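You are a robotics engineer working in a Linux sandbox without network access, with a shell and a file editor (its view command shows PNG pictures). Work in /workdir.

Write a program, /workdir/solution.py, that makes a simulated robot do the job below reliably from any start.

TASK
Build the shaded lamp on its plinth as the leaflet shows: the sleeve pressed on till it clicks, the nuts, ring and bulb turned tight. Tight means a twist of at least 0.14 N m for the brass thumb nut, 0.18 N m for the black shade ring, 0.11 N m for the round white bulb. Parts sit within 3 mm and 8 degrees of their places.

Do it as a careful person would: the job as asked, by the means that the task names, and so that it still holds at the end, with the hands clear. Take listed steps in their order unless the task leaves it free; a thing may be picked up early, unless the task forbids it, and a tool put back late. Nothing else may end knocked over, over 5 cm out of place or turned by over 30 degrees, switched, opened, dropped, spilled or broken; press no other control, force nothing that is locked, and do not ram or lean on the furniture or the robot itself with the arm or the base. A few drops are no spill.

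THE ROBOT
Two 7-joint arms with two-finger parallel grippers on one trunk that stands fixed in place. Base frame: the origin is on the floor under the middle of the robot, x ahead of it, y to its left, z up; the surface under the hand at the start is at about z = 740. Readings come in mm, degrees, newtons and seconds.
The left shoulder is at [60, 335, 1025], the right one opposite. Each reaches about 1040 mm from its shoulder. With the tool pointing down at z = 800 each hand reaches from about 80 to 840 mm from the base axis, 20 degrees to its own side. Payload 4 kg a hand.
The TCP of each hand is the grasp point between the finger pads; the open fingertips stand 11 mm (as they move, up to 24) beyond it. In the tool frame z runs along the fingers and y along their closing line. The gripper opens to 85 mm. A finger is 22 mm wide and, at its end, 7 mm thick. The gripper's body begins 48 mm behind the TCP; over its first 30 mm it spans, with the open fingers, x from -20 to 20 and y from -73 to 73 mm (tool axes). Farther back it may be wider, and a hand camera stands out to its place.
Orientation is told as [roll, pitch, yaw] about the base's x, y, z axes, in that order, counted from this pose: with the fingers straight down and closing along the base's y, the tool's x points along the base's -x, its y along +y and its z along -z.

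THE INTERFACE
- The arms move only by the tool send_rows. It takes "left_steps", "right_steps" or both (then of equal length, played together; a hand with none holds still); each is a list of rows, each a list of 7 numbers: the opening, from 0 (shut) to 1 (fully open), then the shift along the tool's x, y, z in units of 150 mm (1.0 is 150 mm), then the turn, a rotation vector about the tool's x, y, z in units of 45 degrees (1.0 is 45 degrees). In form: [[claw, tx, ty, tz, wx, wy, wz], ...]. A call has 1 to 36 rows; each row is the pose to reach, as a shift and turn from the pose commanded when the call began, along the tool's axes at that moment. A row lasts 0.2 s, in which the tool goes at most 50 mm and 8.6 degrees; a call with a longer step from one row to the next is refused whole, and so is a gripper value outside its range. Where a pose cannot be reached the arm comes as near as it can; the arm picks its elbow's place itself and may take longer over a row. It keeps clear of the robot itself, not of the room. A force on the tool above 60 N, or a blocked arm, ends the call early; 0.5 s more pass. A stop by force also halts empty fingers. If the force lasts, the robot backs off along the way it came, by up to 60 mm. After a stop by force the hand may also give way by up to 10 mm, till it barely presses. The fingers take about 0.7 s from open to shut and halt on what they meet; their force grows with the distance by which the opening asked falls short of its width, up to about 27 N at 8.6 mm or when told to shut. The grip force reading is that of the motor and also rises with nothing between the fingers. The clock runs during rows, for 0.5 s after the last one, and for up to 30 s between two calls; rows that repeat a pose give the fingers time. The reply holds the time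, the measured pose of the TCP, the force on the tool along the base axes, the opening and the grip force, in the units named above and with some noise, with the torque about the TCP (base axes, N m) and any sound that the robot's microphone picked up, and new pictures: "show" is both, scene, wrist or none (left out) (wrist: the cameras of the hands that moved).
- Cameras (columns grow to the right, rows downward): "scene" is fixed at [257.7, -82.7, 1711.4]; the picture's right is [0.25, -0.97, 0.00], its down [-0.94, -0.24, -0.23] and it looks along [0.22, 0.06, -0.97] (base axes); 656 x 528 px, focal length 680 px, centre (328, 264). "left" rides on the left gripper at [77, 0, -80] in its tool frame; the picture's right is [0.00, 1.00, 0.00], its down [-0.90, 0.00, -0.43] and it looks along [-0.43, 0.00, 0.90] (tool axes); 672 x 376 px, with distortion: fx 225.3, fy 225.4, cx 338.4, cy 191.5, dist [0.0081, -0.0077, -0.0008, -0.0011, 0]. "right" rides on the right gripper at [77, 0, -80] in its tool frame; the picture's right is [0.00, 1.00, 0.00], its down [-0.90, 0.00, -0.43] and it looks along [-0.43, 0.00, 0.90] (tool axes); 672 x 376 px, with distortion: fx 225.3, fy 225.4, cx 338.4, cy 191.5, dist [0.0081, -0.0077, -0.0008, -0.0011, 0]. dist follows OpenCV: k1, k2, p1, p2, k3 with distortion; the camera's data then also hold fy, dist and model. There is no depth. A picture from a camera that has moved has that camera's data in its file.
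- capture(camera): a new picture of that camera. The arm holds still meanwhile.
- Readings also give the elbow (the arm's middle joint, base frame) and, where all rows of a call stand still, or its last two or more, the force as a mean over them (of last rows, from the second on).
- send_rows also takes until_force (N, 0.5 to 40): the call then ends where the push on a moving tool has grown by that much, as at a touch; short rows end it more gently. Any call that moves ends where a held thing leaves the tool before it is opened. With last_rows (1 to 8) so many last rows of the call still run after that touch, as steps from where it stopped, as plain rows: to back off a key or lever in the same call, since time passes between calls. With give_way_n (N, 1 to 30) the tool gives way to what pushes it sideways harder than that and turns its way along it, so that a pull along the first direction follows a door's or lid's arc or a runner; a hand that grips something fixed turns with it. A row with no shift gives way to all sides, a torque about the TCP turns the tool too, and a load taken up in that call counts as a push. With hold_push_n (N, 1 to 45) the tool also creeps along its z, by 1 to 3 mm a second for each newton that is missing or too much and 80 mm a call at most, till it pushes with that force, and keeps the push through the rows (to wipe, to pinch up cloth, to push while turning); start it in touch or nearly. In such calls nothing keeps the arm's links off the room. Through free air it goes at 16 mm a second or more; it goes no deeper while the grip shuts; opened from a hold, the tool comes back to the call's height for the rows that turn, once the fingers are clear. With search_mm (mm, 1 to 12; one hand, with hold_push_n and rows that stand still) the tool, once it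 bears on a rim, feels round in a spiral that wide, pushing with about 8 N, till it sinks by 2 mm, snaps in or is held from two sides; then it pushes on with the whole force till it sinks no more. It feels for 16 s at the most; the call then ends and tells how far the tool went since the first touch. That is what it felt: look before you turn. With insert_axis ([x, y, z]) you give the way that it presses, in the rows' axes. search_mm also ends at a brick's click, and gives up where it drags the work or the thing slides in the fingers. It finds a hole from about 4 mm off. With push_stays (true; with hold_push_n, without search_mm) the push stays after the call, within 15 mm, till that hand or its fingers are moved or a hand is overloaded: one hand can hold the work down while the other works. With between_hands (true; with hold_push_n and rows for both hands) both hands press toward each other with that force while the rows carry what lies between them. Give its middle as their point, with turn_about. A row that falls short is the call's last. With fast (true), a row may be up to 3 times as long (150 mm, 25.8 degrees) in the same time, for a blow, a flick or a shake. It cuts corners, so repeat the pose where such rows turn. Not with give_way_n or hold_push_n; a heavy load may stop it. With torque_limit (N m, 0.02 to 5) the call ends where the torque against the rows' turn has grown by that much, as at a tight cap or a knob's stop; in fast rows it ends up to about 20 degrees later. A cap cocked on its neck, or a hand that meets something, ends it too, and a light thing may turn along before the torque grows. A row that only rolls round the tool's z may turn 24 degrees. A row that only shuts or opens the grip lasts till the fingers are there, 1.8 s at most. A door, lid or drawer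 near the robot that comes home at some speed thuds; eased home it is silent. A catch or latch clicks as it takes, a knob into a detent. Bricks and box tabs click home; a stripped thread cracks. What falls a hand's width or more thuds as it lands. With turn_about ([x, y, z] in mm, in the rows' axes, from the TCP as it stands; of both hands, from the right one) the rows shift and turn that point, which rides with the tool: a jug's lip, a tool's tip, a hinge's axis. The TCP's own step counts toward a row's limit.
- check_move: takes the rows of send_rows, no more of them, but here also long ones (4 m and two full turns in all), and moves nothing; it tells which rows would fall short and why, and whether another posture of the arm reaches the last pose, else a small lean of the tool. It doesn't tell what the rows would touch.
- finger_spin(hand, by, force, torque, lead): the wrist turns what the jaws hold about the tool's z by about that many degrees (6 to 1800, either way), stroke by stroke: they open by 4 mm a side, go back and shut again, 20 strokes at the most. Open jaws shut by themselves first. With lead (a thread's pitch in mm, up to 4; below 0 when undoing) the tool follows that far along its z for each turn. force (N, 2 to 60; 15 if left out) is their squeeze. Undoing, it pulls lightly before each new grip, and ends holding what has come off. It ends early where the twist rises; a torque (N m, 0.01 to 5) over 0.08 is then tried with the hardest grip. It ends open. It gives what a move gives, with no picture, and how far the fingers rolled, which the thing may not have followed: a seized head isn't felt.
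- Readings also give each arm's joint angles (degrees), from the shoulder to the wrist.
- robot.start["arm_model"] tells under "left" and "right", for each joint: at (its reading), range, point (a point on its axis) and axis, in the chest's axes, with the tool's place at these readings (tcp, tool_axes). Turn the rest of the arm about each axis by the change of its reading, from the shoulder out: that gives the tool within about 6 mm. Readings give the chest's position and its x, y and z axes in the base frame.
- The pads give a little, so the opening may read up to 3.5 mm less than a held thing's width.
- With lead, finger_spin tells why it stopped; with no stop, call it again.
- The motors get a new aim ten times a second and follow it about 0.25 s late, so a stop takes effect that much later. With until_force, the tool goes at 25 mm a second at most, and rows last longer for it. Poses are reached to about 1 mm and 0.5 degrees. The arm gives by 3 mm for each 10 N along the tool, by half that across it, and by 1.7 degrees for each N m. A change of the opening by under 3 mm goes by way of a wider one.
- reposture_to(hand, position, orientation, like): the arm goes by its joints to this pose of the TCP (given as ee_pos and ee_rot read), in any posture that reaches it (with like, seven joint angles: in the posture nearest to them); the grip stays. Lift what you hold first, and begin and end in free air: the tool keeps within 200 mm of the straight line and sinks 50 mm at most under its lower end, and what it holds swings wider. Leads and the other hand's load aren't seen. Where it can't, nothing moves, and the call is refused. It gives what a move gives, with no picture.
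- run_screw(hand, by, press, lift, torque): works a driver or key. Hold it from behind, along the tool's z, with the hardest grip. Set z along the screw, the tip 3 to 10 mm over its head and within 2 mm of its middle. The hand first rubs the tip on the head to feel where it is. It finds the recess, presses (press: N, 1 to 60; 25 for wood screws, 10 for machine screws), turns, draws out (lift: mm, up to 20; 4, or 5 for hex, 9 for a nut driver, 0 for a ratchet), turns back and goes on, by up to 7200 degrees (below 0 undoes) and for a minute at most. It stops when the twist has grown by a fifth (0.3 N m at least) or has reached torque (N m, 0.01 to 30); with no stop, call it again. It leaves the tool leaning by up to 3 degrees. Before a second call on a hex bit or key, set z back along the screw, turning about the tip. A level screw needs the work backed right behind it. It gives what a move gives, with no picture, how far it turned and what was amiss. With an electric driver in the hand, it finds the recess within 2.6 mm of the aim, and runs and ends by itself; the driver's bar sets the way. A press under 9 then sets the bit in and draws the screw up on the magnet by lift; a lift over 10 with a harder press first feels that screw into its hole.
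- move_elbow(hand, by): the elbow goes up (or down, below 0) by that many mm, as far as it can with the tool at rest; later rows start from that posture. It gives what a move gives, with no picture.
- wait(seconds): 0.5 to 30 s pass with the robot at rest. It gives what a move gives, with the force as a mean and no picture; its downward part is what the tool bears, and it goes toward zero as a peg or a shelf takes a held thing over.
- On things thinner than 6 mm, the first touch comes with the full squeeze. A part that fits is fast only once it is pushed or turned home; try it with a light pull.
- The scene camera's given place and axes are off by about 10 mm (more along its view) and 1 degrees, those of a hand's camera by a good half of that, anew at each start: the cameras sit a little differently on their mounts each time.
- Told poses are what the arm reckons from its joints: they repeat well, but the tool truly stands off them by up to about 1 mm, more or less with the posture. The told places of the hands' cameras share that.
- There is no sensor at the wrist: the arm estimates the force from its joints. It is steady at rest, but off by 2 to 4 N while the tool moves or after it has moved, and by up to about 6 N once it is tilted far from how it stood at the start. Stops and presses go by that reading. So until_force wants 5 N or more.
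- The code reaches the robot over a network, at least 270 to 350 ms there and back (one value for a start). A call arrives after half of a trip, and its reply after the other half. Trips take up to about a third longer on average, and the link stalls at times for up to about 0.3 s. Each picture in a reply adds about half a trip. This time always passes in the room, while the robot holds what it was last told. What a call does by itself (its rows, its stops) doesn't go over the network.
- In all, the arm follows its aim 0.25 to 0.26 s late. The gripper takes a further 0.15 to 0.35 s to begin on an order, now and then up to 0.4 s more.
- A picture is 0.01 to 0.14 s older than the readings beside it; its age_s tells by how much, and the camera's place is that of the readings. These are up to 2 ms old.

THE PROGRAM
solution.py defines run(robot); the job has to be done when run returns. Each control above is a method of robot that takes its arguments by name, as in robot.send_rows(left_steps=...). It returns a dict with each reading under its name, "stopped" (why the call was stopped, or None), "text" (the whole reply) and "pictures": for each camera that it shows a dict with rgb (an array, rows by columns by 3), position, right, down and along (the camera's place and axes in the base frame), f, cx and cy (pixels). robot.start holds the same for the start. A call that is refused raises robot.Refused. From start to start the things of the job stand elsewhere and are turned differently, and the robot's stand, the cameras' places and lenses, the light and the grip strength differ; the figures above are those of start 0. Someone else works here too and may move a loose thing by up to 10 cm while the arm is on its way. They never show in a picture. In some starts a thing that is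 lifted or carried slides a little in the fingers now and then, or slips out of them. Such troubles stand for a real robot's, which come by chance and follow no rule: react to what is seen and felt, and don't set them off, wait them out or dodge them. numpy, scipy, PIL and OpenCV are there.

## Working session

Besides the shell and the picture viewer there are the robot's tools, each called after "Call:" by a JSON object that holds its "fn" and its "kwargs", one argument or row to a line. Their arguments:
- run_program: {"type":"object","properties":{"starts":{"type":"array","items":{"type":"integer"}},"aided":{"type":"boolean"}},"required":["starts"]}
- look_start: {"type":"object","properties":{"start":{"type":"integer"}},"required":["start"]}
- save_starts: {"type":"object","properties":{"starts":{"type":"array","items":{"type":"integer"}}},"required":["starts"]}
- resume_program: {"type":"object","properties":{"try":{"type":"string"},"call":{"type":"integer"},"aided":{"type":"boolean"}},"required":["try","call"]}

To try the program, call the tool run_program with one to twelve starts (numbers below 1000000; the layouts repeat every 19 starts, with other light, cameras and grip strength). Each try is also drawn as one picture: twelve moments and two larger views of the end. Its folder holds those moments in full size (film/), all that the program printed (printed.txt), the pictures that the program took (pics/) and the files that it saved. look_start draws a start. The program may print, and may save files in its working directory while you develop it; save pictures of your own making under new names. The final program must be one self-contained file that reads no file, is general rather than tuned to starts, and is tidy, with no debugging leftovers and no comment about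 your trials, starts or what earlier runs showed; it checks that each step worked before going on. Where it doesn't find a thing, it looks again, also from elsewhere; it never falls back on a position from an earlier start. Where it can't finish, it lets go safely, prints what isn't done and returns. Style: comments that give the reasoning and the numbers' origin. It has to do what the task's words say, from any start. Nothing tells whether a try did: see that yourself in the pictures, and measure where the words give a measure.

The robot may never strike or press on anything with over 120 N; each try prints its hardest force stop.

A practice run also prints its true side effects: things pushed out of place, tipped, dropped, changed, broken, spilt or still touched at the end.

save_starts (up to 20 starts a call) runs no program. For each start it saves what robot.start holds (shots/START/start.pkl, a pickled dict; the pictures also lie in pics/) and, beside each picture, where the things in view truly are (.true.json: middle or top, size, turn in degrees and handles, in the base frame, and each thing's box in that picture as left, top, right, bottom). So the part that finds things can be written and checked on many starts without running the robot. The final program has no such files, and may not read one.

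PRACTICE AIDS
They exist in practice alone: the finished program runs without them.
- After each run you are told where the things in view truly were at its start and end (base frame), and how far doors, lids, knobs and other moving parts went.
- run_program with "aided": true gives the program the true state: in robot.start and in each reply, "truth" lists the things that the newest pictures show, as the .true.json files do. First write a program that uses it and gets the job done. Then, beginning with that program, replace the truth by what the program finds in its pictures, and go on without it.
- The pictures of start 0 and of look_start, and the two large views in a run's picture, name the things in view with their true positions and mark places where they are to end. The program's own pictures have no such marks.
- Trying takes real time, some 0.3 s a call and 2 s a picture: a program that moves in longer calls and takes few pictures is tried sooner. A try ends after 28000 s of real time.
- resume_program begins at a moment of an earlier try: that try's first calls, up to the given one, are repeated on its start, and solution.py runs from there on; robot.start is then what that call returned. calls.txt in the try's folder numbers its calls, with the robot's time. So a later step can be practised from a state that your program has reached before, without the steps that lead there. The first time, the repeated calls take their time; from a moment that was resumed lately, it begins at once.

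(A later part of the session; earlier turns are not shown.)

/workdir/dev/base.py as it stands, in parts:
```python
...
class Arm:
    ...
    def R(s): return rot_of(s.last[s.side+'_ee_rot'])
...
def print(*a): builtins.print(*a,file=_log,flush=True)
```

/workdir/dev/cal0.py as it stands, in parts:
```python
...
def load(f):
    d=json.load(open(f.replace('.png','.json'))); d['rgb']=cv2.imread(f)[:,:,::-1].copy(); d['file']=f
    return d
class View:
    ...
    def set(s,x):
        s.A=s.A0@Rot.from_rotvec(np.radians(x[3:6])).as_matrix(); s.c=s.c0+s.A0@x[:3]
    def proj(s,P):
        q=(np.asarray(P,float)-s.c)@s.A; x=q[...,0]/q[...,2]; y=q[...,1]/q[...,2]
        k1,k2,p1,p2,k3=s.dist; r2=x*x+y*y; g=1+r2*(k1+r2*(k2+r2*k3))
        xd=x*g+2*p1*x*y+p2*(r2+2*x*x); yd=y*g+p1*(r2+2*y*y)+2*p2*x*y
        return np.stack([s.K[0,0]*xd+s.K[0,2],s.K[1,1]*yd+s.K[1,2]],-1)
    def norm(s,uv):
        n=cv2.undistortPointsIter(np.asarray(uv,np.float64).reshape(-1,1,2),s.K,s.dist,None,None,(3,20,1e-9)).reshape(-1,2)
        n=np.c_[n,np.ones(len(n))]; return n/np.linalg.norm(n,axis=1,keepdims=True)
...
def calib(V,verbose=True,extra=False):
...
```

```bash
cd /workdir; cut -c1-200 runs/013_start33/log.txt
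```

```text
start [574.9, -41.6, 858.9] [0.0, -0.4, -20.4] F [-0.3, 1.7, -2.4] T [-0.3, -0.1, 0.11] w 55.4 34.8 []
pre [574.4, -41.2, 843.5] [0.0, -0.3, -20.4] F [-1.3, 1.9, 0.0] T [-0.3, -0.29, 0.18] w 55.4 34.8 []
drop [574.3, -41.2, 843.5] [0.0, -0.3, -20.4] F [-1.6, 1.3, 0.1] T [-0.21, -0.35, 0.17] w 63.7 0.0 []
   truth ring [([575.0, -41.0, 821.0], 76.0, 0)]
   truth sleeve [([575.0, -41.0, 808.0], 77.0, 0)]
at [575.7, -40.0, 839.1] [-0.1, 0.0, 10.2] F [-1.2, 1.2, 0.1] T [-0.27, -0.25, 0.13] w 63.7 0.0 []
light [575.8, -40.4, 839.2] [-0.2, 0.0, 10.2] F [-1.0, 1.1, 0.1] T [-0.51, -0.34, 0.08] w 55.4 6.1 []
turn [575.4, -40.7, 835.9] [0.2, -0.1, 69.7] F [0.3, 2.2, -0.4] T [-0.48, 0.03, 0.15] w 55.4 5.2 []
   truth ring [([575.0, -41.0, 818.0], 138.0, 0)]
   truth sleeve [([575.0, -41.0, 808.0], 77.0, 0)]
grip [575.1, -40.8, 836.3] [0.1, -0.4, -119.9] F [-1.0, 2.0, 0.2] T [-0.36, -0.14, 0.08] w 54.5 35.1 []
up [575.1, -40.8, 836.3] [0.0, -0.4, -119.9] F [-0.6, 2.0, -2.4] T [-0.27, -0.18, 0.11] w 54.5 34.5 []
up [575.1, -40.9, 836.6] [0.1, -0.5, -119.9] F [-0.4, 1.5, -3.7] T [-0.27, -0.12, 0.17] w 54.5 34.9 []
up [575.4, -41.1, 838.2] [0.1, -0.4, -119.9] F [-1.5, 2.1, -4.8] T [-0.37, -0.14, 0.0] w 54.5 35.2 []
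up [575.3, -41.0, 839.6] [0.1, -0.4, -119.9] F [-2.2, 1.7, -5.0] T [-0.38, -0.29, -0.01] w 54.5 35.1 []
up [575.2, -40.9, 840.7] [0.1, -0.4, -119.9] F [-1.6, 1.1, -5.7] T [-0.25, -0.21, 0.04] w 54.5 34.5 []
up [575.3, -41.0, 841.4] [0.1, -0.4, -119.9] F [-2.0, 2.5, -6.0] T [-0.44, -0.23, 0.03] w 54.5 34.3 []
up [575.2, -41.0, 843.1] [0.1, -0.4, -119.9] F [-0.8, 2.1, -5.2] T [-0.38, -0.01, 0.09] w 54.5 34.8 []
up [575.5, -41.0, 844.4] [0.1, -0.4, -119.9] F [-0.5, 2.2, -5.6] T [-0.39, -0.18, 0.08] w 54.5 34.5 []
up [575.1, -40.9, 845.5] [0.1, -0.4, -119.9] F [-0.6, 2.2, -5.4] T [-0.27, -0.08, 0.0] w 54.5 35.0 []
up [575.1, -40.9, 845.8] [0.1, -0.4, -119.9] F [-0.5, 1.7, -5.6] T [-0.21, -0.07, 0.0] w 54.5 34.5 []
up [575.2, -41.1, 847.9] [0.1, -0.4, -119.9] F [-1.2, 2.2, -5.5] T [-0.41, -0.27, -0.03] w 54.5 34.5 []
up [575.2, -41.3, 849.3] [0.1, -0.4, -119.9] F [-1.0, 0.8, -5.8] T [-0.24, -0.17, 0.0] w 54.5 34.5 []
up [575.4, -41.0, 850.4] [0.1, -0.4, -119.9] F [-1.7, 1.5, -5.2] T [-0.32, -0.23, 0.01] w 54.5 34.7 []
up [575.1, -40.8, 851.4] [0.1, -0.4, -119.9] F [-2.1, 0.9, -5.8] T [-0.13, -0.33, 0.03] w 54.5 34.5 []
up [575.3, -40.7, 853.1] [0.1, -0.4, -119.9] F [-1.5, 1.1, -5.0] T [-0.17, -0.28, -0.01] w 54.5 34.5 []
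up [575.3, -40.8, 853.6] [0.1, -0.4, -119.9] F [-1.3, 1.5, -4.8] T [-0.25, -0.16, 0.05] w 54.5 35.1 []
regrip [575.7, -40.3, 836.9] [-0.2, 0.0, -120.0] F [-3.2, 2.6, -1.1] T [-0.34, -0.45, 0.01] w 54.5 34.5 ['heard: pop']
side x [575.8, -40.5, 836.9] [-0.2, 0.0, -120.0] F [-3.5, 2.4, -1.9] T [-0.35, -0.49, 0.04] w 54.5 34.5 []
side x [577.1, -40.5, 836.9] [-0.1, -0.1, -120.0] F [-2.5, 1.0, -0.5] T [-0.38, -0.29, 0.02] w 54.5 35.0 []
side x [577.8, -40.1, 837.2] [-0.3, -0.1, -120.0] F [-4.0, -0.2, -0.8] T [-0.19, -0.2, 0.02] w 54.5 34.8 []
side x [578.7, -40.1, 837.5] [-0.4, -0.2, -119.9] F [-6.1, -0.4, 0.7] T [-0.17, -0.18, 0.01] w 54.5 34.2 []
side x [579.1, -39.9, 837.7] [-0.5, -0.2, -119.9] F [-7.9, -0.8, 1.2] T [-0.18, -0.15, 0.08] w 54.5 34.5 []
side x [579.8, -39.5, 838.1] [-0.6, -0.2, -119.8] F [-8.4, -0.4, 1.7] T [-0.15, -0.04, 0.05] w 54.5 34.0 []
side x [580.2, -39.2, 838.2] [-0.7, -0.3, -119.8] F [-9.2, -0.6, 2.7] T [-0.15, -0.12, 0.03] w 54.5 34.4 []
side x [580.8, -39.0, 838.5] [-0.8, -0.3, -119.7] F [-9.3, -0.7, 2.9] T [-0.11, 0.08, 0.0] w 54.5 33.7 []
side x [581.3, -38.9, 838.7] [-0.9, -0.3, -119.7] F [-10.3, -0.3, 4.8] T [-0.09, 0.12, -0.05] w 54.5 33.5 []
side x [582.1, -38.3, 838.8] [-1.0, -0.4, -119.7] F [-11.0, 0.3, 4.2] T [-0.21, -0.05, -0.04] w 54.5 34.1 []
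side x [582.5, -38.2, 838.9] [-1.1, -0.4, -119.7] F [-11.9, 0.4, 4.2] T [-0.25, 0.11, -0.05] w 54.5 33.6 []
side x [583.8, -37.1, 839.3] [-1.2, -0.4, -119.7] F [-10.6, 1.3, 4.5] T [-0.25, 0.32, 0.0] w 54.5 34.3 []
side x [584.3, -36.7, 839.8] [-1.3, -0.3, -119.6] F [-10.5, 0.2, 4.9] T [0.06, 0.42, 0.0] w 54.5 34.2 []
side x [585.5, -36.3, 839.6] [-1.5, -0.4, -119.6] F [-11.8, 0.5, 6.3] T [0.03, 0.46, 0.01] w 54.5 34.0 []
regrip [575.5, -40.2, 837.0] [0.4, 0.1, -119.6] F [1.9, -0.8, -1.3] T [-0.09, -0.02, 0.07] w 54.1 34.8 []
tilt [575.7, -40.6, 837.0] [-0.2, 0.8, -119.6] F [0.9, -0.3, 0.0] T [-0.24, -0.03, 0.06] w 54.1 34.6 []
tilt [576.0, -41.0, 836.9] [-0.7, 1.4, -119.6] F [-0.3, 0.1, -0.5] T [-0.3, -0.22, 0.13] w 54.1 34.3 []
tilt [576.1, -41.3, 836.9] [-1.0, 2.2, -119.7] F [0.0, -1.2, -0.6] T [-0.34, -0.15, 0.03] w 54.1 34.1 []
tilt [576.2, -42.0, 836.9] [-1.5, 3.3, -119.5] F [0.3, -3.1, -1.0] T [-0.23, -0.18, 0.09] w 54.1 34.2 []
tilt [576.4, -42.4, 837.0] [-2.0, 3.9, -119.7] F [0.6, -4.1, -0.3] T [-0.38, -0.04, 0.08] w 54.1 34.4 []
tilt [575.9, -43.4, 837.3] [-2.3, 4.8, -119.5] F [0.3, -4.1, 2.6] T [-0.4, -0.23, 0.06] w 54.1 34.3 []
tilt [576.3, -43.8, 837.4] [-3.0, 5.4, -119.8] F [-1.1, -5.7, 2.8] T [-0.49, -0.13, 0.07] w 54.1 34.5 []
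tilt [576.4, -44.0, 837.6] [-3.5, 6.3, -120.0] F [1.0, -4.7, 2.3] T [-0.6, 0.09, 0.1] w 54.1 34.8 []
regrip [575.5, -40.8, 835.5] [-0.1, 0.1, -119.7] F [-1.2, 0.0, -1.0] T [-0.05, -0.08, 0.13] w 54.1 34.7 []
   truth ring [([576.0, -39.0, 820.0], 135.0, 1)]
   truth sleeve [([576.0, -39.0, 809.0], 75.0, 1)]
```

```bash
cd /workdir
cat dev/cal0.py; cat dev/meas.py | head -60; ls runs/006_start27/pics | head -80; head -c 1500 runs/006_start27/printed.txt; python3 -c "
import pickle;s=pickle.load(open('shots/3/start.pkl','rb'));print(s.keys());print(s['arm_model']);print({k:(v if k!='rgb' else v.shape) for k,v in s['pictures']['left'].items()})"
```

```text
import json,glob,sys,time
import numpy as np, cv2
from scipy.spatial.transform import Rotation as Rot
from scipy.optimize import least_squares
def load(f):
    d=json.load(open(f.replace('.png','.json'))); d['rgb']=cv2.imread(f)[:,:,::-1].copy(); d['file']=f
    return d
class View:
    def __init__(s,d):
        s.rgb=d['rgb']; s.file=d.get('file')
        A=np.array([d['right'],d['down'],d['along']],float).T
        U,_,V=np.linalg.svd(A); s.A0=U@V; s.c0=np.array(d['position'],float)
        s.K=np.array([[d['f'],0,d['cx']],[0,d.get('fy',d['f']),d['cy']],[0,0,1]]); s.dist=np.array(d.get('dist',np.zeros(5)),float)
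        s.set(np.zeros(6))
    def set(s,x):
        s.A=s.A0@Rot.from_rotvec(np.radians(x[3:6])).as_matrix(); s.c=s.c0+s.A0@x[:3]
    def proj(s,P):
        q=(np.asarray(P,float)-s.c)@s.A; x=q[...,0]/q[...,2]; y=q[...,1]/q[...,2]
        k1,k2,p1,p2,k3=s.dist; r2=x*x+y*y; g=1+r2*(k1+r2*(k2+r2*k3))
        xd=x*g+2*p1*x*y+p2*(r2+2*x*x); yd=y*g+p1*(r2+2*y*y)+2*p2*x*y
        return np.stack([s.K[0,0]*xd+s.K[0,2],s.K[1,1]*yd+s.K[1,2]],-1)
    def norm(s,uv):
        n=cv2.undistortPointsIter(np.asarray(uv,np.float64).reshape(-1,1,2),s.K,s.dist,None,None,(3,20,1e-9)).reshape(-1,2)
        n=np.c_[n,np.ones(len(n))]; return n/np.linalg.norm(n,axis=1,keepdims=True)
def feats(v):
    g=cv2.cvtColor(v.rgb,cv2.COLOR_RGB2GRAY)
    sift=cv2.SIFT_create(contrastThreshold=0.012,enable_precise_upscale=True)
    k,d=sift.detectAndCompute(g,None)
    uv=np.array([p.pt for p in k]); sz=np.array([p.size for p in k]); ok=sz<10
    d=np.sqrt(d/d.sum(1,keepdims=True))
    return uv[ok],v.norm(uv[ok]),d[ok]
def tri(c1,r1,c2,r2):
    b=c2-c1; d=(r1*r2).sum(1); den=1-d*d+1e-12
    t1=((b*r1).sum(1)-d*(b*r2).sum(1))/den; t2=(d*(b*r1).sum(1)-(b*r2).sum(1))/den
    return c1+r1*t1[:,None],c2+r2*t2[:,None],t1,t2
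def calib(V,verbose=True,extra=False):
    for v in V: v.set(np.zeros(6))
    F=[feats(v) for v in V]
    parent={}
    def find(a):
        while parent.setdefault(a,a)!=a: a=parent[a]
        return a
    M=[]
    for i in range(len(V)):
        for j in range(i):
            S=F[i][2]@F[j][2].T; b=S.argmax(1); ok=S.argmax(0)[b]==np.arange(len(b))
            s2=np.sort(S,1)[:,-2:]; ok&=(1-s2[:,1])<0.64*(1-s2[:,0])
            a=np.nonzero(ok)[0]; b=b[ok]
            P,Q,t1,t2=tri(V[i].c[None],F[i][1][a]@V[i].A.T,V[j].c[None],F[j][1][b]@V[j].A.T)
            ok=(np.linalg.norm(P-Q,axis=1)<20)&(t1>130)&(t2>130)&(t1<600)&(t2<600)&(P[:,2]>700)
            M+=[(i,p,j,q) for p,q in zip(a[ok],b[ok])]
    M=np.array(M)
    n1=np.array([F[i][1][p] for i,p in M[:,:2]]); n2=np.array([F[i][1][p] for i,p in M[:,2:]])
    def res(x):
        for v in V: v.set(x)
        A=np.array([v.A for v in V]); C=np.array([v.c for v in V])
        r1=np.einsum('nij,nj->ni',A[M[:,0]],n1); r2=np.einsum('nij,nj->ni',A[M[:,2]],n2)
        b=C[M[:,2]]-C[M[:,0]]
        e=(np.cross(r1,r2)*b).sum(1)/np.sqrt((np.cross(b,r1)**2).sum(1)+(np.cross(b,r2)**2).sum(1))
        return e*225
    x=np.zeros(6)
    for fs in (3,1,0.4):
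        r=least_squares(res,x,loss='cauchy',f_scale=fs); x=r.x
    e=res(x)
    cov=np.linalg.inv(r.jac.T@r.jac)*0.3**2
    if verbose: print(len(M),'x',x.round(2),'mad',np.median(abs(e)).round(3),'sd',np.sqrt(np.diag(cov)).round(2))
    return x
if __name__=='__main__':
    for side in ('left','right'):
        fs=sorted(glob.glob(f'runs/003_start14/pics/*_{side}.png'))
        V=[View(load(f)) for f in fs]
        t=time.time(); calib(V[1:11]); print(time.time()-t)
        calib(V[1:7]); calib(V[6:11]); calib(V)
import sys; sys.path.insert(0,'dev')
from cal0 import *
from scipy.ndimage import map_coordinates, gaussian_filter
X={'left':np.array([2.53,3.36,-9.59,0.26,-0.56,0.3]),'right':np.array([-1.79,2.63,-0.57,-0.1,0.54,-0.08])}
def get(run,side):
    V=[View(load(f)) for f in sorted(glob.glob(f'runs/{run}/pics/*_{side}.png'))]
    for v in V: v.set(X[side])
    return V
def crop(v,c,half,curves,out=470):
    uv=v.proj(c); d=np.linalg.norm(np.array(c)-v.c); s=out/(2*half*225/d)
    M=np.array([[-s,0,out/2+s*uv[0]],[0,-s,out/2+s*uv[1]]])
    im=cv2.warpAffine(np.ascontiguousarray((255*(v.rgb/255.)**0.7).astype(np.uint8)[:,:,::-1]),M,(out,out),flags=cv2.INTER_CUBIC)
    for P in curves:
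        p=v.proj(P)@M[:,:2].T+M[:,2]
        for q in p: cv2.circle(im,(int(q[0]*16),int(q[1]*16)),16,(255,0,255),-1,cv2.LINE_AA,4)
    return im
def circ(c,r,h,n=40):
    a=np.linspace(0,2*np.pi,n,endpoint=False); return np.c_[c[0]+r*np.cos(a),c[1]+r*np.sin(a),np.full(n,752+h)]
def rrect(c,a,b,r,h,yaw,n=60):
    P=[]
    for k,(sx,sy) in enumerate([(1,1),(-1,1),(-1,-1),(1,-1)]):
        for t in np.linspace(0,np.pi/2,5)+k*np.pi/2: P.append([sx*(a-r)+r*np.cos(t),sy*(b-r)+r*np.sin(t)])
    for t in np.linspace(-1,1,12): P+=[[t*(a-r),b],[t*(a-r),-b],[a,t*(b-r)],[-a,t*(b-r)]]
    P=np.array(P); y=np.radians(yaw); P=P@np.array([[np.cos(y),np.sin(y)],[-np.sin(y),np.cos(y)]])+c[:2]
    return np.c_[P,np.full(len(P),752+h)]
if __name__=='__main__':
    A=get('002_start14','left'); B=get('003_start14','left'); C=get('003_start14','right')
    ims=[]
    c=[468,104,772]; cs=[circ(c,*p) for p in [(19.5,0),(25,13),(25,16),(20,40),(14.5,40)]]
    ims+=[crop(A[9],c,36,cs),crop(B[12],c,36,cs)]
    c=[441,-40,758]; cs=[circ(c,*p) for p in [(28,0),(28,13),(20.5,13)]]
    ims+=[crop(A[10],c,36,cs)]
    c=[459,-133,791]; cs=[circ(c,*p,20) for p in [(5,0),(13,6),(13,24),(14,30),(17,40),(22.5,56)]]
    ims+=[crop(B[16],c,48,cs)]
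    c=[626,161,759]; d=np.array([np.cos(np.radians(97)),np.sin(np.radians(97)),0]); cs=[circ(c,*p) for p in [(19,14),(15,14),(19,6)]]+[rrect(c,58,22,12,6,97),circ(c+45*d,3,6,10),circ(c-45*d,3,6,10)]
    ims+=[crop(A[7],c,68,cs)]
    c=[552,89,761]; cs=[circ(c,*p) for p in [(14,0),(14,16),(11,17),(8,17),(4,18)]]
    ims+=[crop(A[8],c,22,cs)]
    c=[575,-235,762]; cs=[circ(c,*p) for p in [(21,1),(36,1),(60,20)]]
    ims+=[crop(C[11],c,70,cs)]
    c=[575,-40,772]; cs=[rrect(c,70,50,8,19,90),rrect(c,67,47,8,22,90)]+[circ([575,-40+s],2.5,h,6) for s in (-45,45) for h in (22,35)]
    ims+=[crop(C[16],c,85,cs)]
    cv2.imwrite('w/m.png',np.vstack([np.hstack(ims[:4]),np.hstack(ims[4:])]))
000_left.json
000_left.png
000_right.json
000_right.png
000_scene.json
000_scene.png
001_left.json
001_left.png
001_right.json
001_right.png
001_scene.json
001_scene.png
002_left.json
002_left.png
002_right.json
002_right.png
003_left.json
003_left.png
003_right.json
003_right.png
005_left.json
005_left.png
005_right.json
005_right.png
006_left.json
006_left.png
006_right.json
006_right.png
008_left.json
008_left.png
008_right.json
008_right.png
009_left.json
009_left.png
009_right.json
009_right.png
010_scene.json
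010_scene.png
013_left.json
013_left.png
014_left.json
014_left.png
018_left.json
018_left.png
019_left.json
019_left.png
023_left.json
023_left.png
024_left.json
024_left.png
028_left.json
028_left.png
029_left.json
029_left.png
033_left.json
033_left.png
034_left.json
034_left.png
038_left.json
038_left.png
039_left.json
039_left.png
046_right.json
046_right.png
047_right.json
047_right.png
051_right.json
051_right.png
052_right.json
052_right.png
wall 1798051562.9169292
L t2/4 [419.5, 220.2, 1059.9] [0.1, 7.9, -0.1] F [0.3, -1.5, -0.5] Tz -0.19 w 85.1 ff 0.1 j7 160.2  
R t2/4 [419.8, -220.0, 1059.8] [0.1, 8.1, 0.0] F [0.3, 0.5, -1.5] Tz 0.05 w 85.1 ff 0.0 j7 149.3  
L t4/7 [414.9, 159.6, 982.0] [-0.2, 15.2, 0.0] F [-0.1, 0.3, 0.8] Tz 0.06 w 85.1 ff 0.1 j7 152.4  
R t4/7 [414.8, -240.3, 981.5] [-0.1, 15.1, 0.0] F [-0.1, 0.8, -1.3] Tz 0.26 w 85.1 ff 0.0 j7 149.4  
L t7/11 [455.6, 220.6, 922.5] [0.3, 4.9, 60.2] F [-0.9, -1.3, -0.6] Tz -0.1 w 85.1 ff 0.0 j7 109.2  
R t7/11 [455.4, -300.2, 922.8] [0.3, 4.9, -60.0] F [-0.8, 0.4, -1.3] Tz 0.01 w 85.1 ff 0.1 j7 107.7  
L t10/16 [474.4, 199.5, 952.7] [-0.2, 10.3, 120.0] F [-1.8, -0.2, -1.6] Tz -0.05 w 85.1 ff 0.0 j7 56.2  
R t10/16 [475.9, -279.6, 952.3] [-0.1, 9.7, -120.2] F [-1.1, -1.8, 0.2] Tz -0.02 w 85.1 ff 0.0 j7 57.7  
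L t14/21 [495.5, 180.3, 881.0] [-14.9, -0.1, -0.1] F [-0.5, -1.2, -0.8] Tz -0.01 w 85.1 ff 0.1 j7 166.8  
R t14/21 [494.1, -259.2, 881.3] [15.4, -0.1, 0.4] F [1.5, -0.7, -2.2] Tz 0.11 w 85.1 ff 0.1 j7 159.8  
L t16/25 [344.2, 149.9, 882.9] [0.0, -15.0, -15.3] F [-2.4, 0.0, -0.6] Tz 0.01 w 85.1 ff 0.1 j7 130.9  
R t16/25 [345.3, -230.0, 882.2] [-0.4, -15.1, 14.7] F [-1.2, 0.4, -1.5] Tz -0.01 w 85.1 ff 0.1 j7 141.2  
L t19/28 [415.1, 170.2, 881.4] [9.9, 20.0, 0.2] F [-1.0, -1.8, 0.7] Tz 0.0 w 85.1 ff 0.0 j7 143.7  
R t19/28 [415.0, -249.4, 881.6] [-9.9, 20.1, 0.1] F [-2.0, -1.3, -0.4] Tz 0.13 w 85.1 ff 0.1 j7 143.4  
L t22/32 [425.0, 360.1, 1002.6] [-0.1, 0dict_keys(['stopped', 'text', 'time', 'left_ee_pos', 'left_ee_rot', 'left_ft_force', 'left_torque', 'left_grip_width', 'left_finger_force', 'left_joint angles', 'left_elbow', 'right_ee_pos', 'right_ee_rot', 'right_ft_force', 'right_torque', 'right_grip_width', 'right_finger_force', 'right_joint angles', 'right_elbow', 'chest position', 'chest axes', 'pictures', 'arm_model'])
{'left': {'at': [-40.29, 37.01, -89.38, 80.05, 37.29, 97.38, 136.48], 'range': [[-175.0, 175.0], [-126.0, 126.0], [-175.0, 175.0], [2.0, 145.0], [-175.0, 175.0], [-117.0, 117.0], [-175.0, 175.0]], 'point': [[60.0, 330.0, -128.4], [56.5, 334.1, 0.0], [149.0, 420.9, 168.0], [241.8, 499.4, 339.8], [388.6, 354.7, 371.1], [465.0, 282.7, 385.0], [465.1, 282.0, 217.5]], 'axis': [[0.0, 0.0, -1.0], [-0.6467, 0.7627, 0.0], [0.4592, 0.3893, 0.7985], [0.602, 0.5247, -0.602], [0.7228, -0.6784, 0.1315], [0.6845, 0.729, -0.0017], [0.0012, -0.0034, -1.0]], 'slides': [False, False, False, False, False, False, False], 'tcp': [465.3, 281.5, 75.5], 'tool_axes': [[-1.0, -0.0056, -0.0012], [-0.0056, 1.0, -0.0034], [0.0012, -0.0034, -1.0]]}, 'right': {'at': [17.33, 26.07,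 -24.47, 82.34, 10.9, 73.94, 137.43], 'range': [[-175.0, 175.0], [-126.0, 126.0], [-175.0, 175.0], [2.0, 145.0], [-175.0, 175.0], [-117.0, 117.0], [-175.0, 175.0]], 'point': [[60.0, -330.0, -128.4], [61.6, -335.1, 0.0], [151.7, -313.7, 189.0], [236.0, -281.3, 379.1], [379.4, -140.8, 322.6], [454.2, -71.8, 293.3], [454.0, -71.6, 125.9]], 'axis': [[0.0, 0.0, 1.0], [-0.2979, 0.9546, 0.0], [-0.4195, -0.1309, -0.8983], [-0.6264, 0.758, 0.182], [-0.7071, -0.6508, 0.2766], [-0.6771, 0.7359, 0.0003], [0.0002, -0.0003, 1.0]], 'slides': [False, False, False, False, False, False, False], 'tcp': [454.0, -71.6, -16.2], 'tool_axes': [[-1.0, -0.0008, 0.0002], [-0.0008, 1.0, 0.0003], [-0.0002, 0.0003, -1.0]]}}
{'position': array([ 388.7,  281.1, 1180.4]), 'right': array([-0.0042,  1.    , -0.0036]), 'down': array([0.9024, 0.0054, 0.4308]), 'along': array([ 0.4309, -0.0015, -0.9024]), 'f': 225.3, 'cx': 338.4, 'cy': 191.5, 'fy': 225.4, 'dist': array([ 0.0081, -0.0077, -0.0008, -0.0011,  0.    ]), 'model': 'radial', 'age_s': 0.035, 'rgb': (376, 672, 3)}
```

```bash
cd /workdir; python3 -c "
import cv2,glob,numpy as np
fs=sorted(glob.glob('runs/006_start27/pics/*_left.png'))
print(len(fs),[f[-12:] for f in fs])
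ims=[cv2.imread(f) for f in fs[:8]]
cv2.imwrite('w/a.png',np.vstack([np.hstack(ims[i:i+2]) for i in range(0,8,2)]))"
```

```text
20 ['000_left.png', '001_left.png', '002_left.png', '003_left.png', '005_left.png', '006_left.png', '008_left.png', '009_left.png', '013_left.png', '014_left.png', '018_left.png', '019_left.png', '023_left.png', '024_left.png', '028_left.png', '029_left.png', '033_left.png', '034_left.png', '038_left.png', '039_left.png']
```

View /workdir/w/a.png

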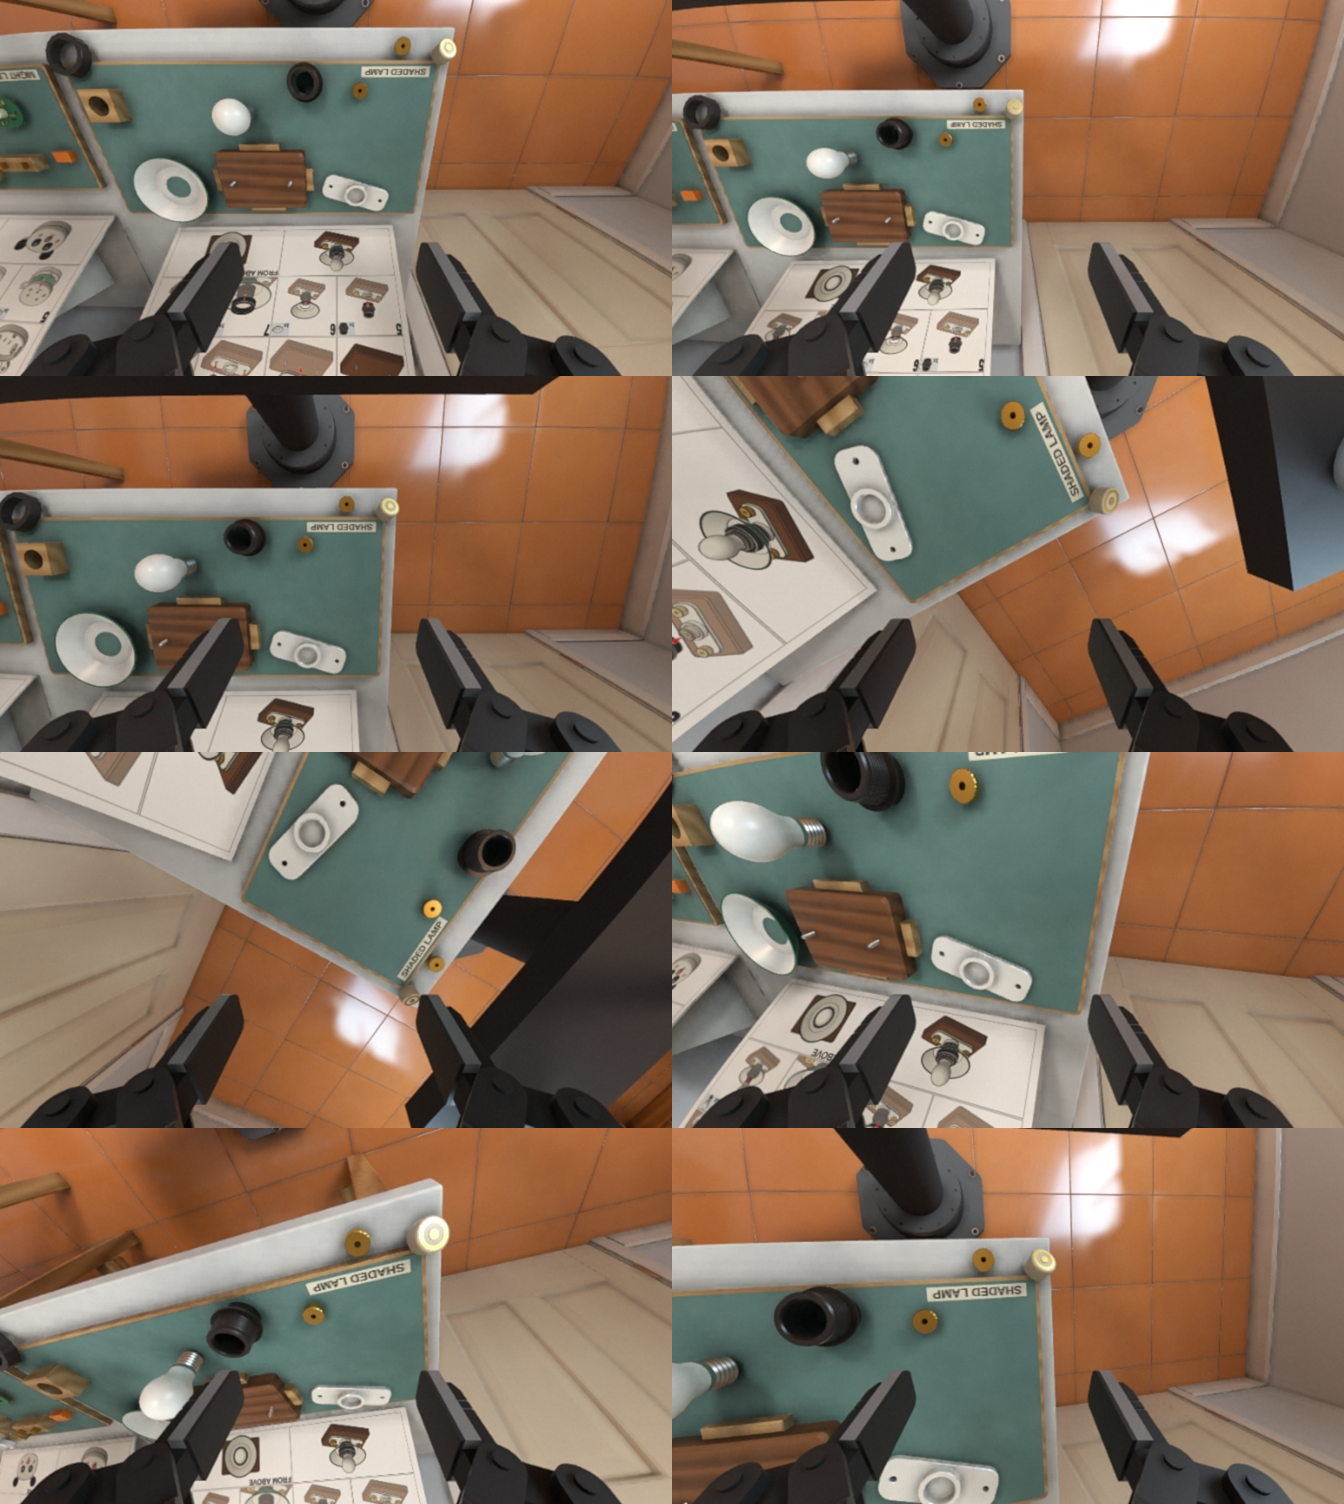

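```bash
cd /workdir; python3 - <<'E'
import json,glob,sys,pickle
sys.path.insert(0,'dev')
from cal0 import *
print(open('runs/006_start21/printed.txt').read()[1500:3200])
t=json.load(open('runs/006_start21/truth.json')); print(type(t), len(t)); print(str(t)[:900])
for n in range(19):
    T={}
    for f in glob.glob(f'shots/{n}/pics/*.true.json'):
        for x in json.load(open(f)) if isinstance(json.load(open(f)),list) else json.load(open(f))['things']:
            T[(x['name'],tuple(x.get('centre',x.get('middle',[0]))))]=x
    b=[x for x in T.values() if 'work board' in x['name'] and 'shaded' in x['name']]
    if not b: print(n,'no board'); continue
    b=b[0]; y=np.radians(b['yaw']+90); R=np.array([[np.cos(y),np.sin(y)],[-np.sin(y),np.cos(y)]])
    s=''
    for key in ('porcelain','thumb nut','contact insert','sleeve','enamel','shade ring','white bulb','lamp leaflet'):
        for x in T.values():
            if key in x['name']:
                u=R@(np.array(x['centre'][:2])-b['centre'][:2]); s+=' %s(%d,%d,%d%s)'%(key.split()[-1][:4],u[0],u[1],x['centre'][2],' t%d'%x['tilt'] if x['tilt'] else '')
    print(n,b['centre'][:2],b['yaw']+90,s)
E
```

```text
he arm can: row 3 (row 3: joint 4 at its end (1 is at the shoulder); short by 19.0 mm and 3.0 degrees)']
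R t16/27 [301.5, -291.5, 881.7] [6.4, -10.1, 9.0] F [0.9, -0.3, -0.3] Tz -0.01 w 85.3 ff 0.1 j7 -76.7  ['right hand out of reach, approached as far as the arm can: row 3 (row 3: joint 4 at its end (1 is at the shoulder); short by 19.0 mm and 3.0 degrees)']
L t22/33 [314.3, 119.7, 881.5] [9.9, 20.1, 0.0] F [0.7, 1.1, 1.9] Tz 0.23 w 85.3 ff 0.1 j7 89.2  
R t22/33 [315.4, -299.9, 882.7] [-10.5, 20.0, -0.6] F [0.3, -0.6, 1.6] Tz -0.14 w 85.3 ff 0.1 j7 -114.3  
L t24/37 [324.9, 309.6, 1003.0] [0.1, 0.0, 0.2] F [0.8, 0.1, 0.7] Tz 0.04 w 85.3 ff 0.1 j7 102.1  
R t24/37 [325.4, -491.2, 1001.5] [0.3, -0.1, 0.3] F [1.1, -0.6, 0.7] Tz 0.03 w 85.3 ff 0.0 j7 -89.5  
porcelain lamp holder t30/43 [249.9, -93.0, 850.5] [0.1, -0.1, -20.3] F [-0.7, -0.3, -0.5] Tz 0.2 w 85.3 ff 0.0 j7 82.4  
porcelain lamp holder t33/46 [250.4, -93.0, 849.9] [0.0, 0.0, 60.3] F [-1.2, 2.1, 0.5] Tz 0.07 w 85.3 ff 0.1 j7 10.6  
brass thumb nut t37/51 [331.1, -43.1, 818.6] [0.0, -0.4, 60.2] F [0.3, 1.1, 0.8] Tz 0.04 w 85.3 ff 0.0 j7 18.9  
brass thumb nut t40/55 [331.9, -43.4, 819.0] [-0.3, -0.1, -20.1] F [-1.0, 2.7, -0.8] Tz -0.06 w 85.3 ff 0.0 j7 92.3  
brass thumb nut t45/61 [438.8, 87.5, 818.7] [0.3, -0.2, -19.7] F [0.5, 1.7, 0.9] Tz 0.06 w 85.3 ff 0.2 j7 110.5  
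brass thumb nut t48/65 [439.6, 86.7, 819.8] [0.3, 0.2, 59.8] F [0.5, -0.7, 1.5] Tz -0.02 w 85.3 ff 0.0 j7 37.9  
contact insert t52/70 [334.5, 137.1, 824.8] [0.1, 0.3, 60.2] F [0.9, 0.6, 1.2] Tz 0.12 w 85.3 ff 0.0 j7 25.3  
contact insert t56/74 [334.0, 138.1, 825.3] [0.3, -0.2, -20.0] F [-0.7, 1.4, 1.1] Tz 0.23 w 85.3 ff 0.0 j7 95.4  
black hol
<class 'list'> 16
[{'name': 'porcelain lamp holder', 'centre': [250.0, -93.0, 758.0], 'size': [116.0, 44.0, 14.0], 'yaw': -111.0, 'tilt': 14, 'foot_top_z': [741.0, 775.0]}, {'name': 'contact insert', 'centre': [334.0, 138.0, 761.0], 'size': [28.0, 28.0, 18.0], 'yaw': -99.0, 'tilt': 0, 'foot_top_z': [752.0, 770.0]}, {'name': 'enamel lamp shade', 'centre': [425.0, -285.0, 763.0], 'size': [120.0, 120.0, 21.0], 'yaw': -90.0, 'tilt': 0, 'foot_top_z': [752.0, 773.0]}, {'name': 'brass thumb nut', 'centre': [332.0, -43.0, 758.0], 'size': [22.0, 22.0, 12.0], 'yaw': 118.0, 'tilt': 0, 'foot_top_z': [752.0, 764.0]}, {'name': 'brass thumb nut', 'centre': [439.0, 87.0, 758.0], 'size': [22.0, 22.0, 12.0], 'yaw': -35.0, 'tilt': 0, 'foot_top_z': [752.0, 764.0]}, {'name': 'black holder sleeve', 'centre': [300.0, 55.0, 772.0], 'size': [50.0, 50.0, 40.0], 'yaw': -100.0, 'tilt': 0, 'foot_top_z': [752.0, 792.0]}, {'name': 'bla
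0 [525.0, -40.0] 0.0  porc(75,223,759) nut(-151,217,746) nut(-48,-113,758) inse(-25,240,761) slee(-94,135,772) enam(56,-182,763) ring(-85,11,758) bulb(-63,-250,791) leaf(256,-17,873)
1 [375.0, -40.0] 0.0  porc(75,185,759) nut(-119,64,758) nut(-151,128,746) inse(75,-102,761) slee(-46,55,772) enam(50,-195,763) ring(-71,-80,758) bulb(-120,-231,791) leaf(278,-13,873)
2 [375.0, -90.0] 0.0  porc(-125,-3,758 t14) nut(-43,47,758) nut(64,177,758) inse(-41,228,761) slee(-75,145,772) enam(50,-195,763) ring(-90,-118,758) bulb(-68,-215,791) leaf(283,29,873)
3 [475.0, 60.0] 0.0  porc(106,225,759) nut(52,99,758) nut(-65,223,758) inse(-74,104,761) slee(-143,137,766 t20) enam(50,-195,763) ring(-97,-41,758) bulb(-93,43,791) leaf(273,-30,873)
4 [375.0, 60.0] 0.0  porc(63,262,759) nut(-78,171,758) nut(-159,137,750 t90) inse(-46,-23,761) slee(-65,239,772) enam(36,-176,763) ring(-112,-14,758) bulb(-138,-107,779) leaf(266,-1,873)
5 [475.0, -40.0] 0.0  porc(75,185,759) nut(135,111,750 t90) nut(-38,-8,758) inse(-144,29,749) slee(-71,250,772) enam(50,-195,763) ring(5,113,758) bulb(-141,-112,779) leaf(278,-25,873)
6 [425.0, 60.0] 0.0  porc(45,146,759) nut(-89,-30,758) nut(-45,-37,758) inse(-148,-8,749) slee(33,228,772) enam(50,-195,763) ring(-70,33,758) bulb(-142,-202,779) leaf(249,-34,873)
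7 [475.0, 60.0] 0.0  porc(38,111,759) nut(-109,219,758) nut(132,57,750 t68) inse(-141,88,749) slee(-89,151,772) enam(71,-216,763) ring(-114,-180,758) bulb(-72,-30,791) leaf(264,-64,873)
8 [475.0, -40.0] 0.0  porc(79,155,759) nut(-142,213,746) nut(-87,156,758) inse(-135,269,754 t31) slee(-97,79,772) enam(68,-156,763) ring(-133,-248,754 t17) bulb(-57,-13,791) leaf(253,22,873)
9 [525.0, 10.0] 0.0  porc(91,158,759) nut(-34,265,758 t9) nut(-48,202,758) inse(-118,46,761) slee(-140,258,766 t21) enam(50,-195,763) ring(-66,-138,758) bulb(-68,-215,791) leaf(278,35,873)
10 [576.0, 25.0] 45.0  porc(75,184,759) nut(8,131,758) nut(-132,-135,750 t58) inse(-84,175,761) slee(-62,62,772) enam(50,-195,763) ring(-68,-61,758) bulb(-140,-201,779) leaf(278,5,873)
11 [375.0, 110.0] 0.0  porc(84,250,759) nut(-6,277,750 t53) nut(-76,145,758) inse(107,174,761) slee(-79,58,772) enam(50,-195,763) ring(-126,-64,758 t25) bulb(-81,-173,791) leaf(250,-33,873)
12 [375.0, 60.0] 0.0  porc(57,202,759) nut(-83,247,758) nut(-145,-73,746 t180) inse(-96,19,761) slee(-142,200,766 t21) enam(50,-168,763) ring(-65,-115,758) bulb(-140,-215,779) leaf(271,-21,873)
13 [475.0, 60.0] 0.0  porc(111,221,759) nut(-12,-97,758) nut(-134,183,750 t52) inse(-93,65,761) slee(-62,139,772) enam(69,-206,763) ring(-126,-157,758 t25) bulb(-91,-35,791) leaf(268,-13,873)
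14 [525.0, -40.0] 0.0  porc(101,201,759) nut(-105,203,758) nut(9,207,758) inse(27,129,761) slee(-57,144,772) enam(50,-195,763) ring(-84,0,758) bulb(-66,-93,791) leaf(266,2,873)
15 [375.0, -40.0] 0.0  porc(28,174,759) nut(-99,112,758) nut(-138,59,746) inse(-34,264,761 t9) slee(-90,-16,772) enam(50,-195,763) ring(-113,-123,758) bulb(-100,-255,791) leaf(262,-51,873)
16 [475.0, 10.0] 0.0  porc(32,187,759) nut(-134,107,748 t40) nut(140,264,746) inse(-86,241,761) slee(-103,-9,772) enam(50,-195,763) ring(-96,-134,758) bulb(-68,-215,791) leaf(247,-4,873)
17 [375.0, -40.0] 0.0  porc(99,178,759) nut(-134,62,750 t90) nut(-134,240,748 t37) inse(34,258,761) slee(-144,160,765 t19) enam(61,-177,763) ring(-132,-100,755 t20) bulb(-140,-214,779) leaf(269,20,873)
18 [425.0, -90.0] 0.0  porc(75,185,759) nut(-118,249,758) nut(-28,113,758) inse(-144,-57,749) slee(-112,-128,772) enam(75,-191,763) ring(-53,-8,758) bulb(-111,-211,791) leaf(280,26,873)
```

```bash
cd /workdir; cat > dev/mont.py <<'E'
import sys; sys.path.insert(0,'dev')
from cal0 import *
keys=['thumb nut','contact insert','sleeve','shade ring','white bulb','porcelain','enamel']
half={'thumb nut':20,'contact insert':24,'sleeve':38,'shade ring':38,'white bulb':50,'porcelain':66,'enamel':70}
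rows={k:[] for k in keys}
for st in (21,23,27,29,31,36):
    T=json.load(open(f'runs/006_start{st}/truth.json'))
    for side in ('left','right'):
        V=[View(load(f)) for f in sorted(glob.glob(f'runs/006_start{st}/pics/*_{side}.png'))]
        x=calib(V[1:8],False)
        for v in V: v.set(x)
        for k in keys:
            for t in T:
                if k not in t['name']: continue
                c=np.array(t['centre']); vs=[v for v in V[8:] if np.linalg.norm((v.c+v.A[:,2]*170-c))<40]
                for v in vs[:1]:
                    uv=v.proj(c); d=(c-v.c)@v.A[:,2]; out=220; s=out/(2*half[k]*225/d)
                    M=np.array([[-s,0,out/2+s*uv[0]],[0,-s,out/2+s*uv[1]]])
                    rows[k].append(cv2.warpAffine(np.ascontiguousarray(v.rgb[:,:,::-1]),M,(out,out),flags=cv2.INTER_CUBIC))
R=[]
for k in keys:
    r=rows[k]
    for i in range(0,len(r),6):
        rr=r[i:i+6]; rr+=[np.zeros((220,220,3),np.uint8)]*(6-len(rr)); R.append(np.hstack(rr))
cv2.imwrite('w/a.png',np.vstack(R))
E
python3 dev/mont.py
```

```text
(no output)
```

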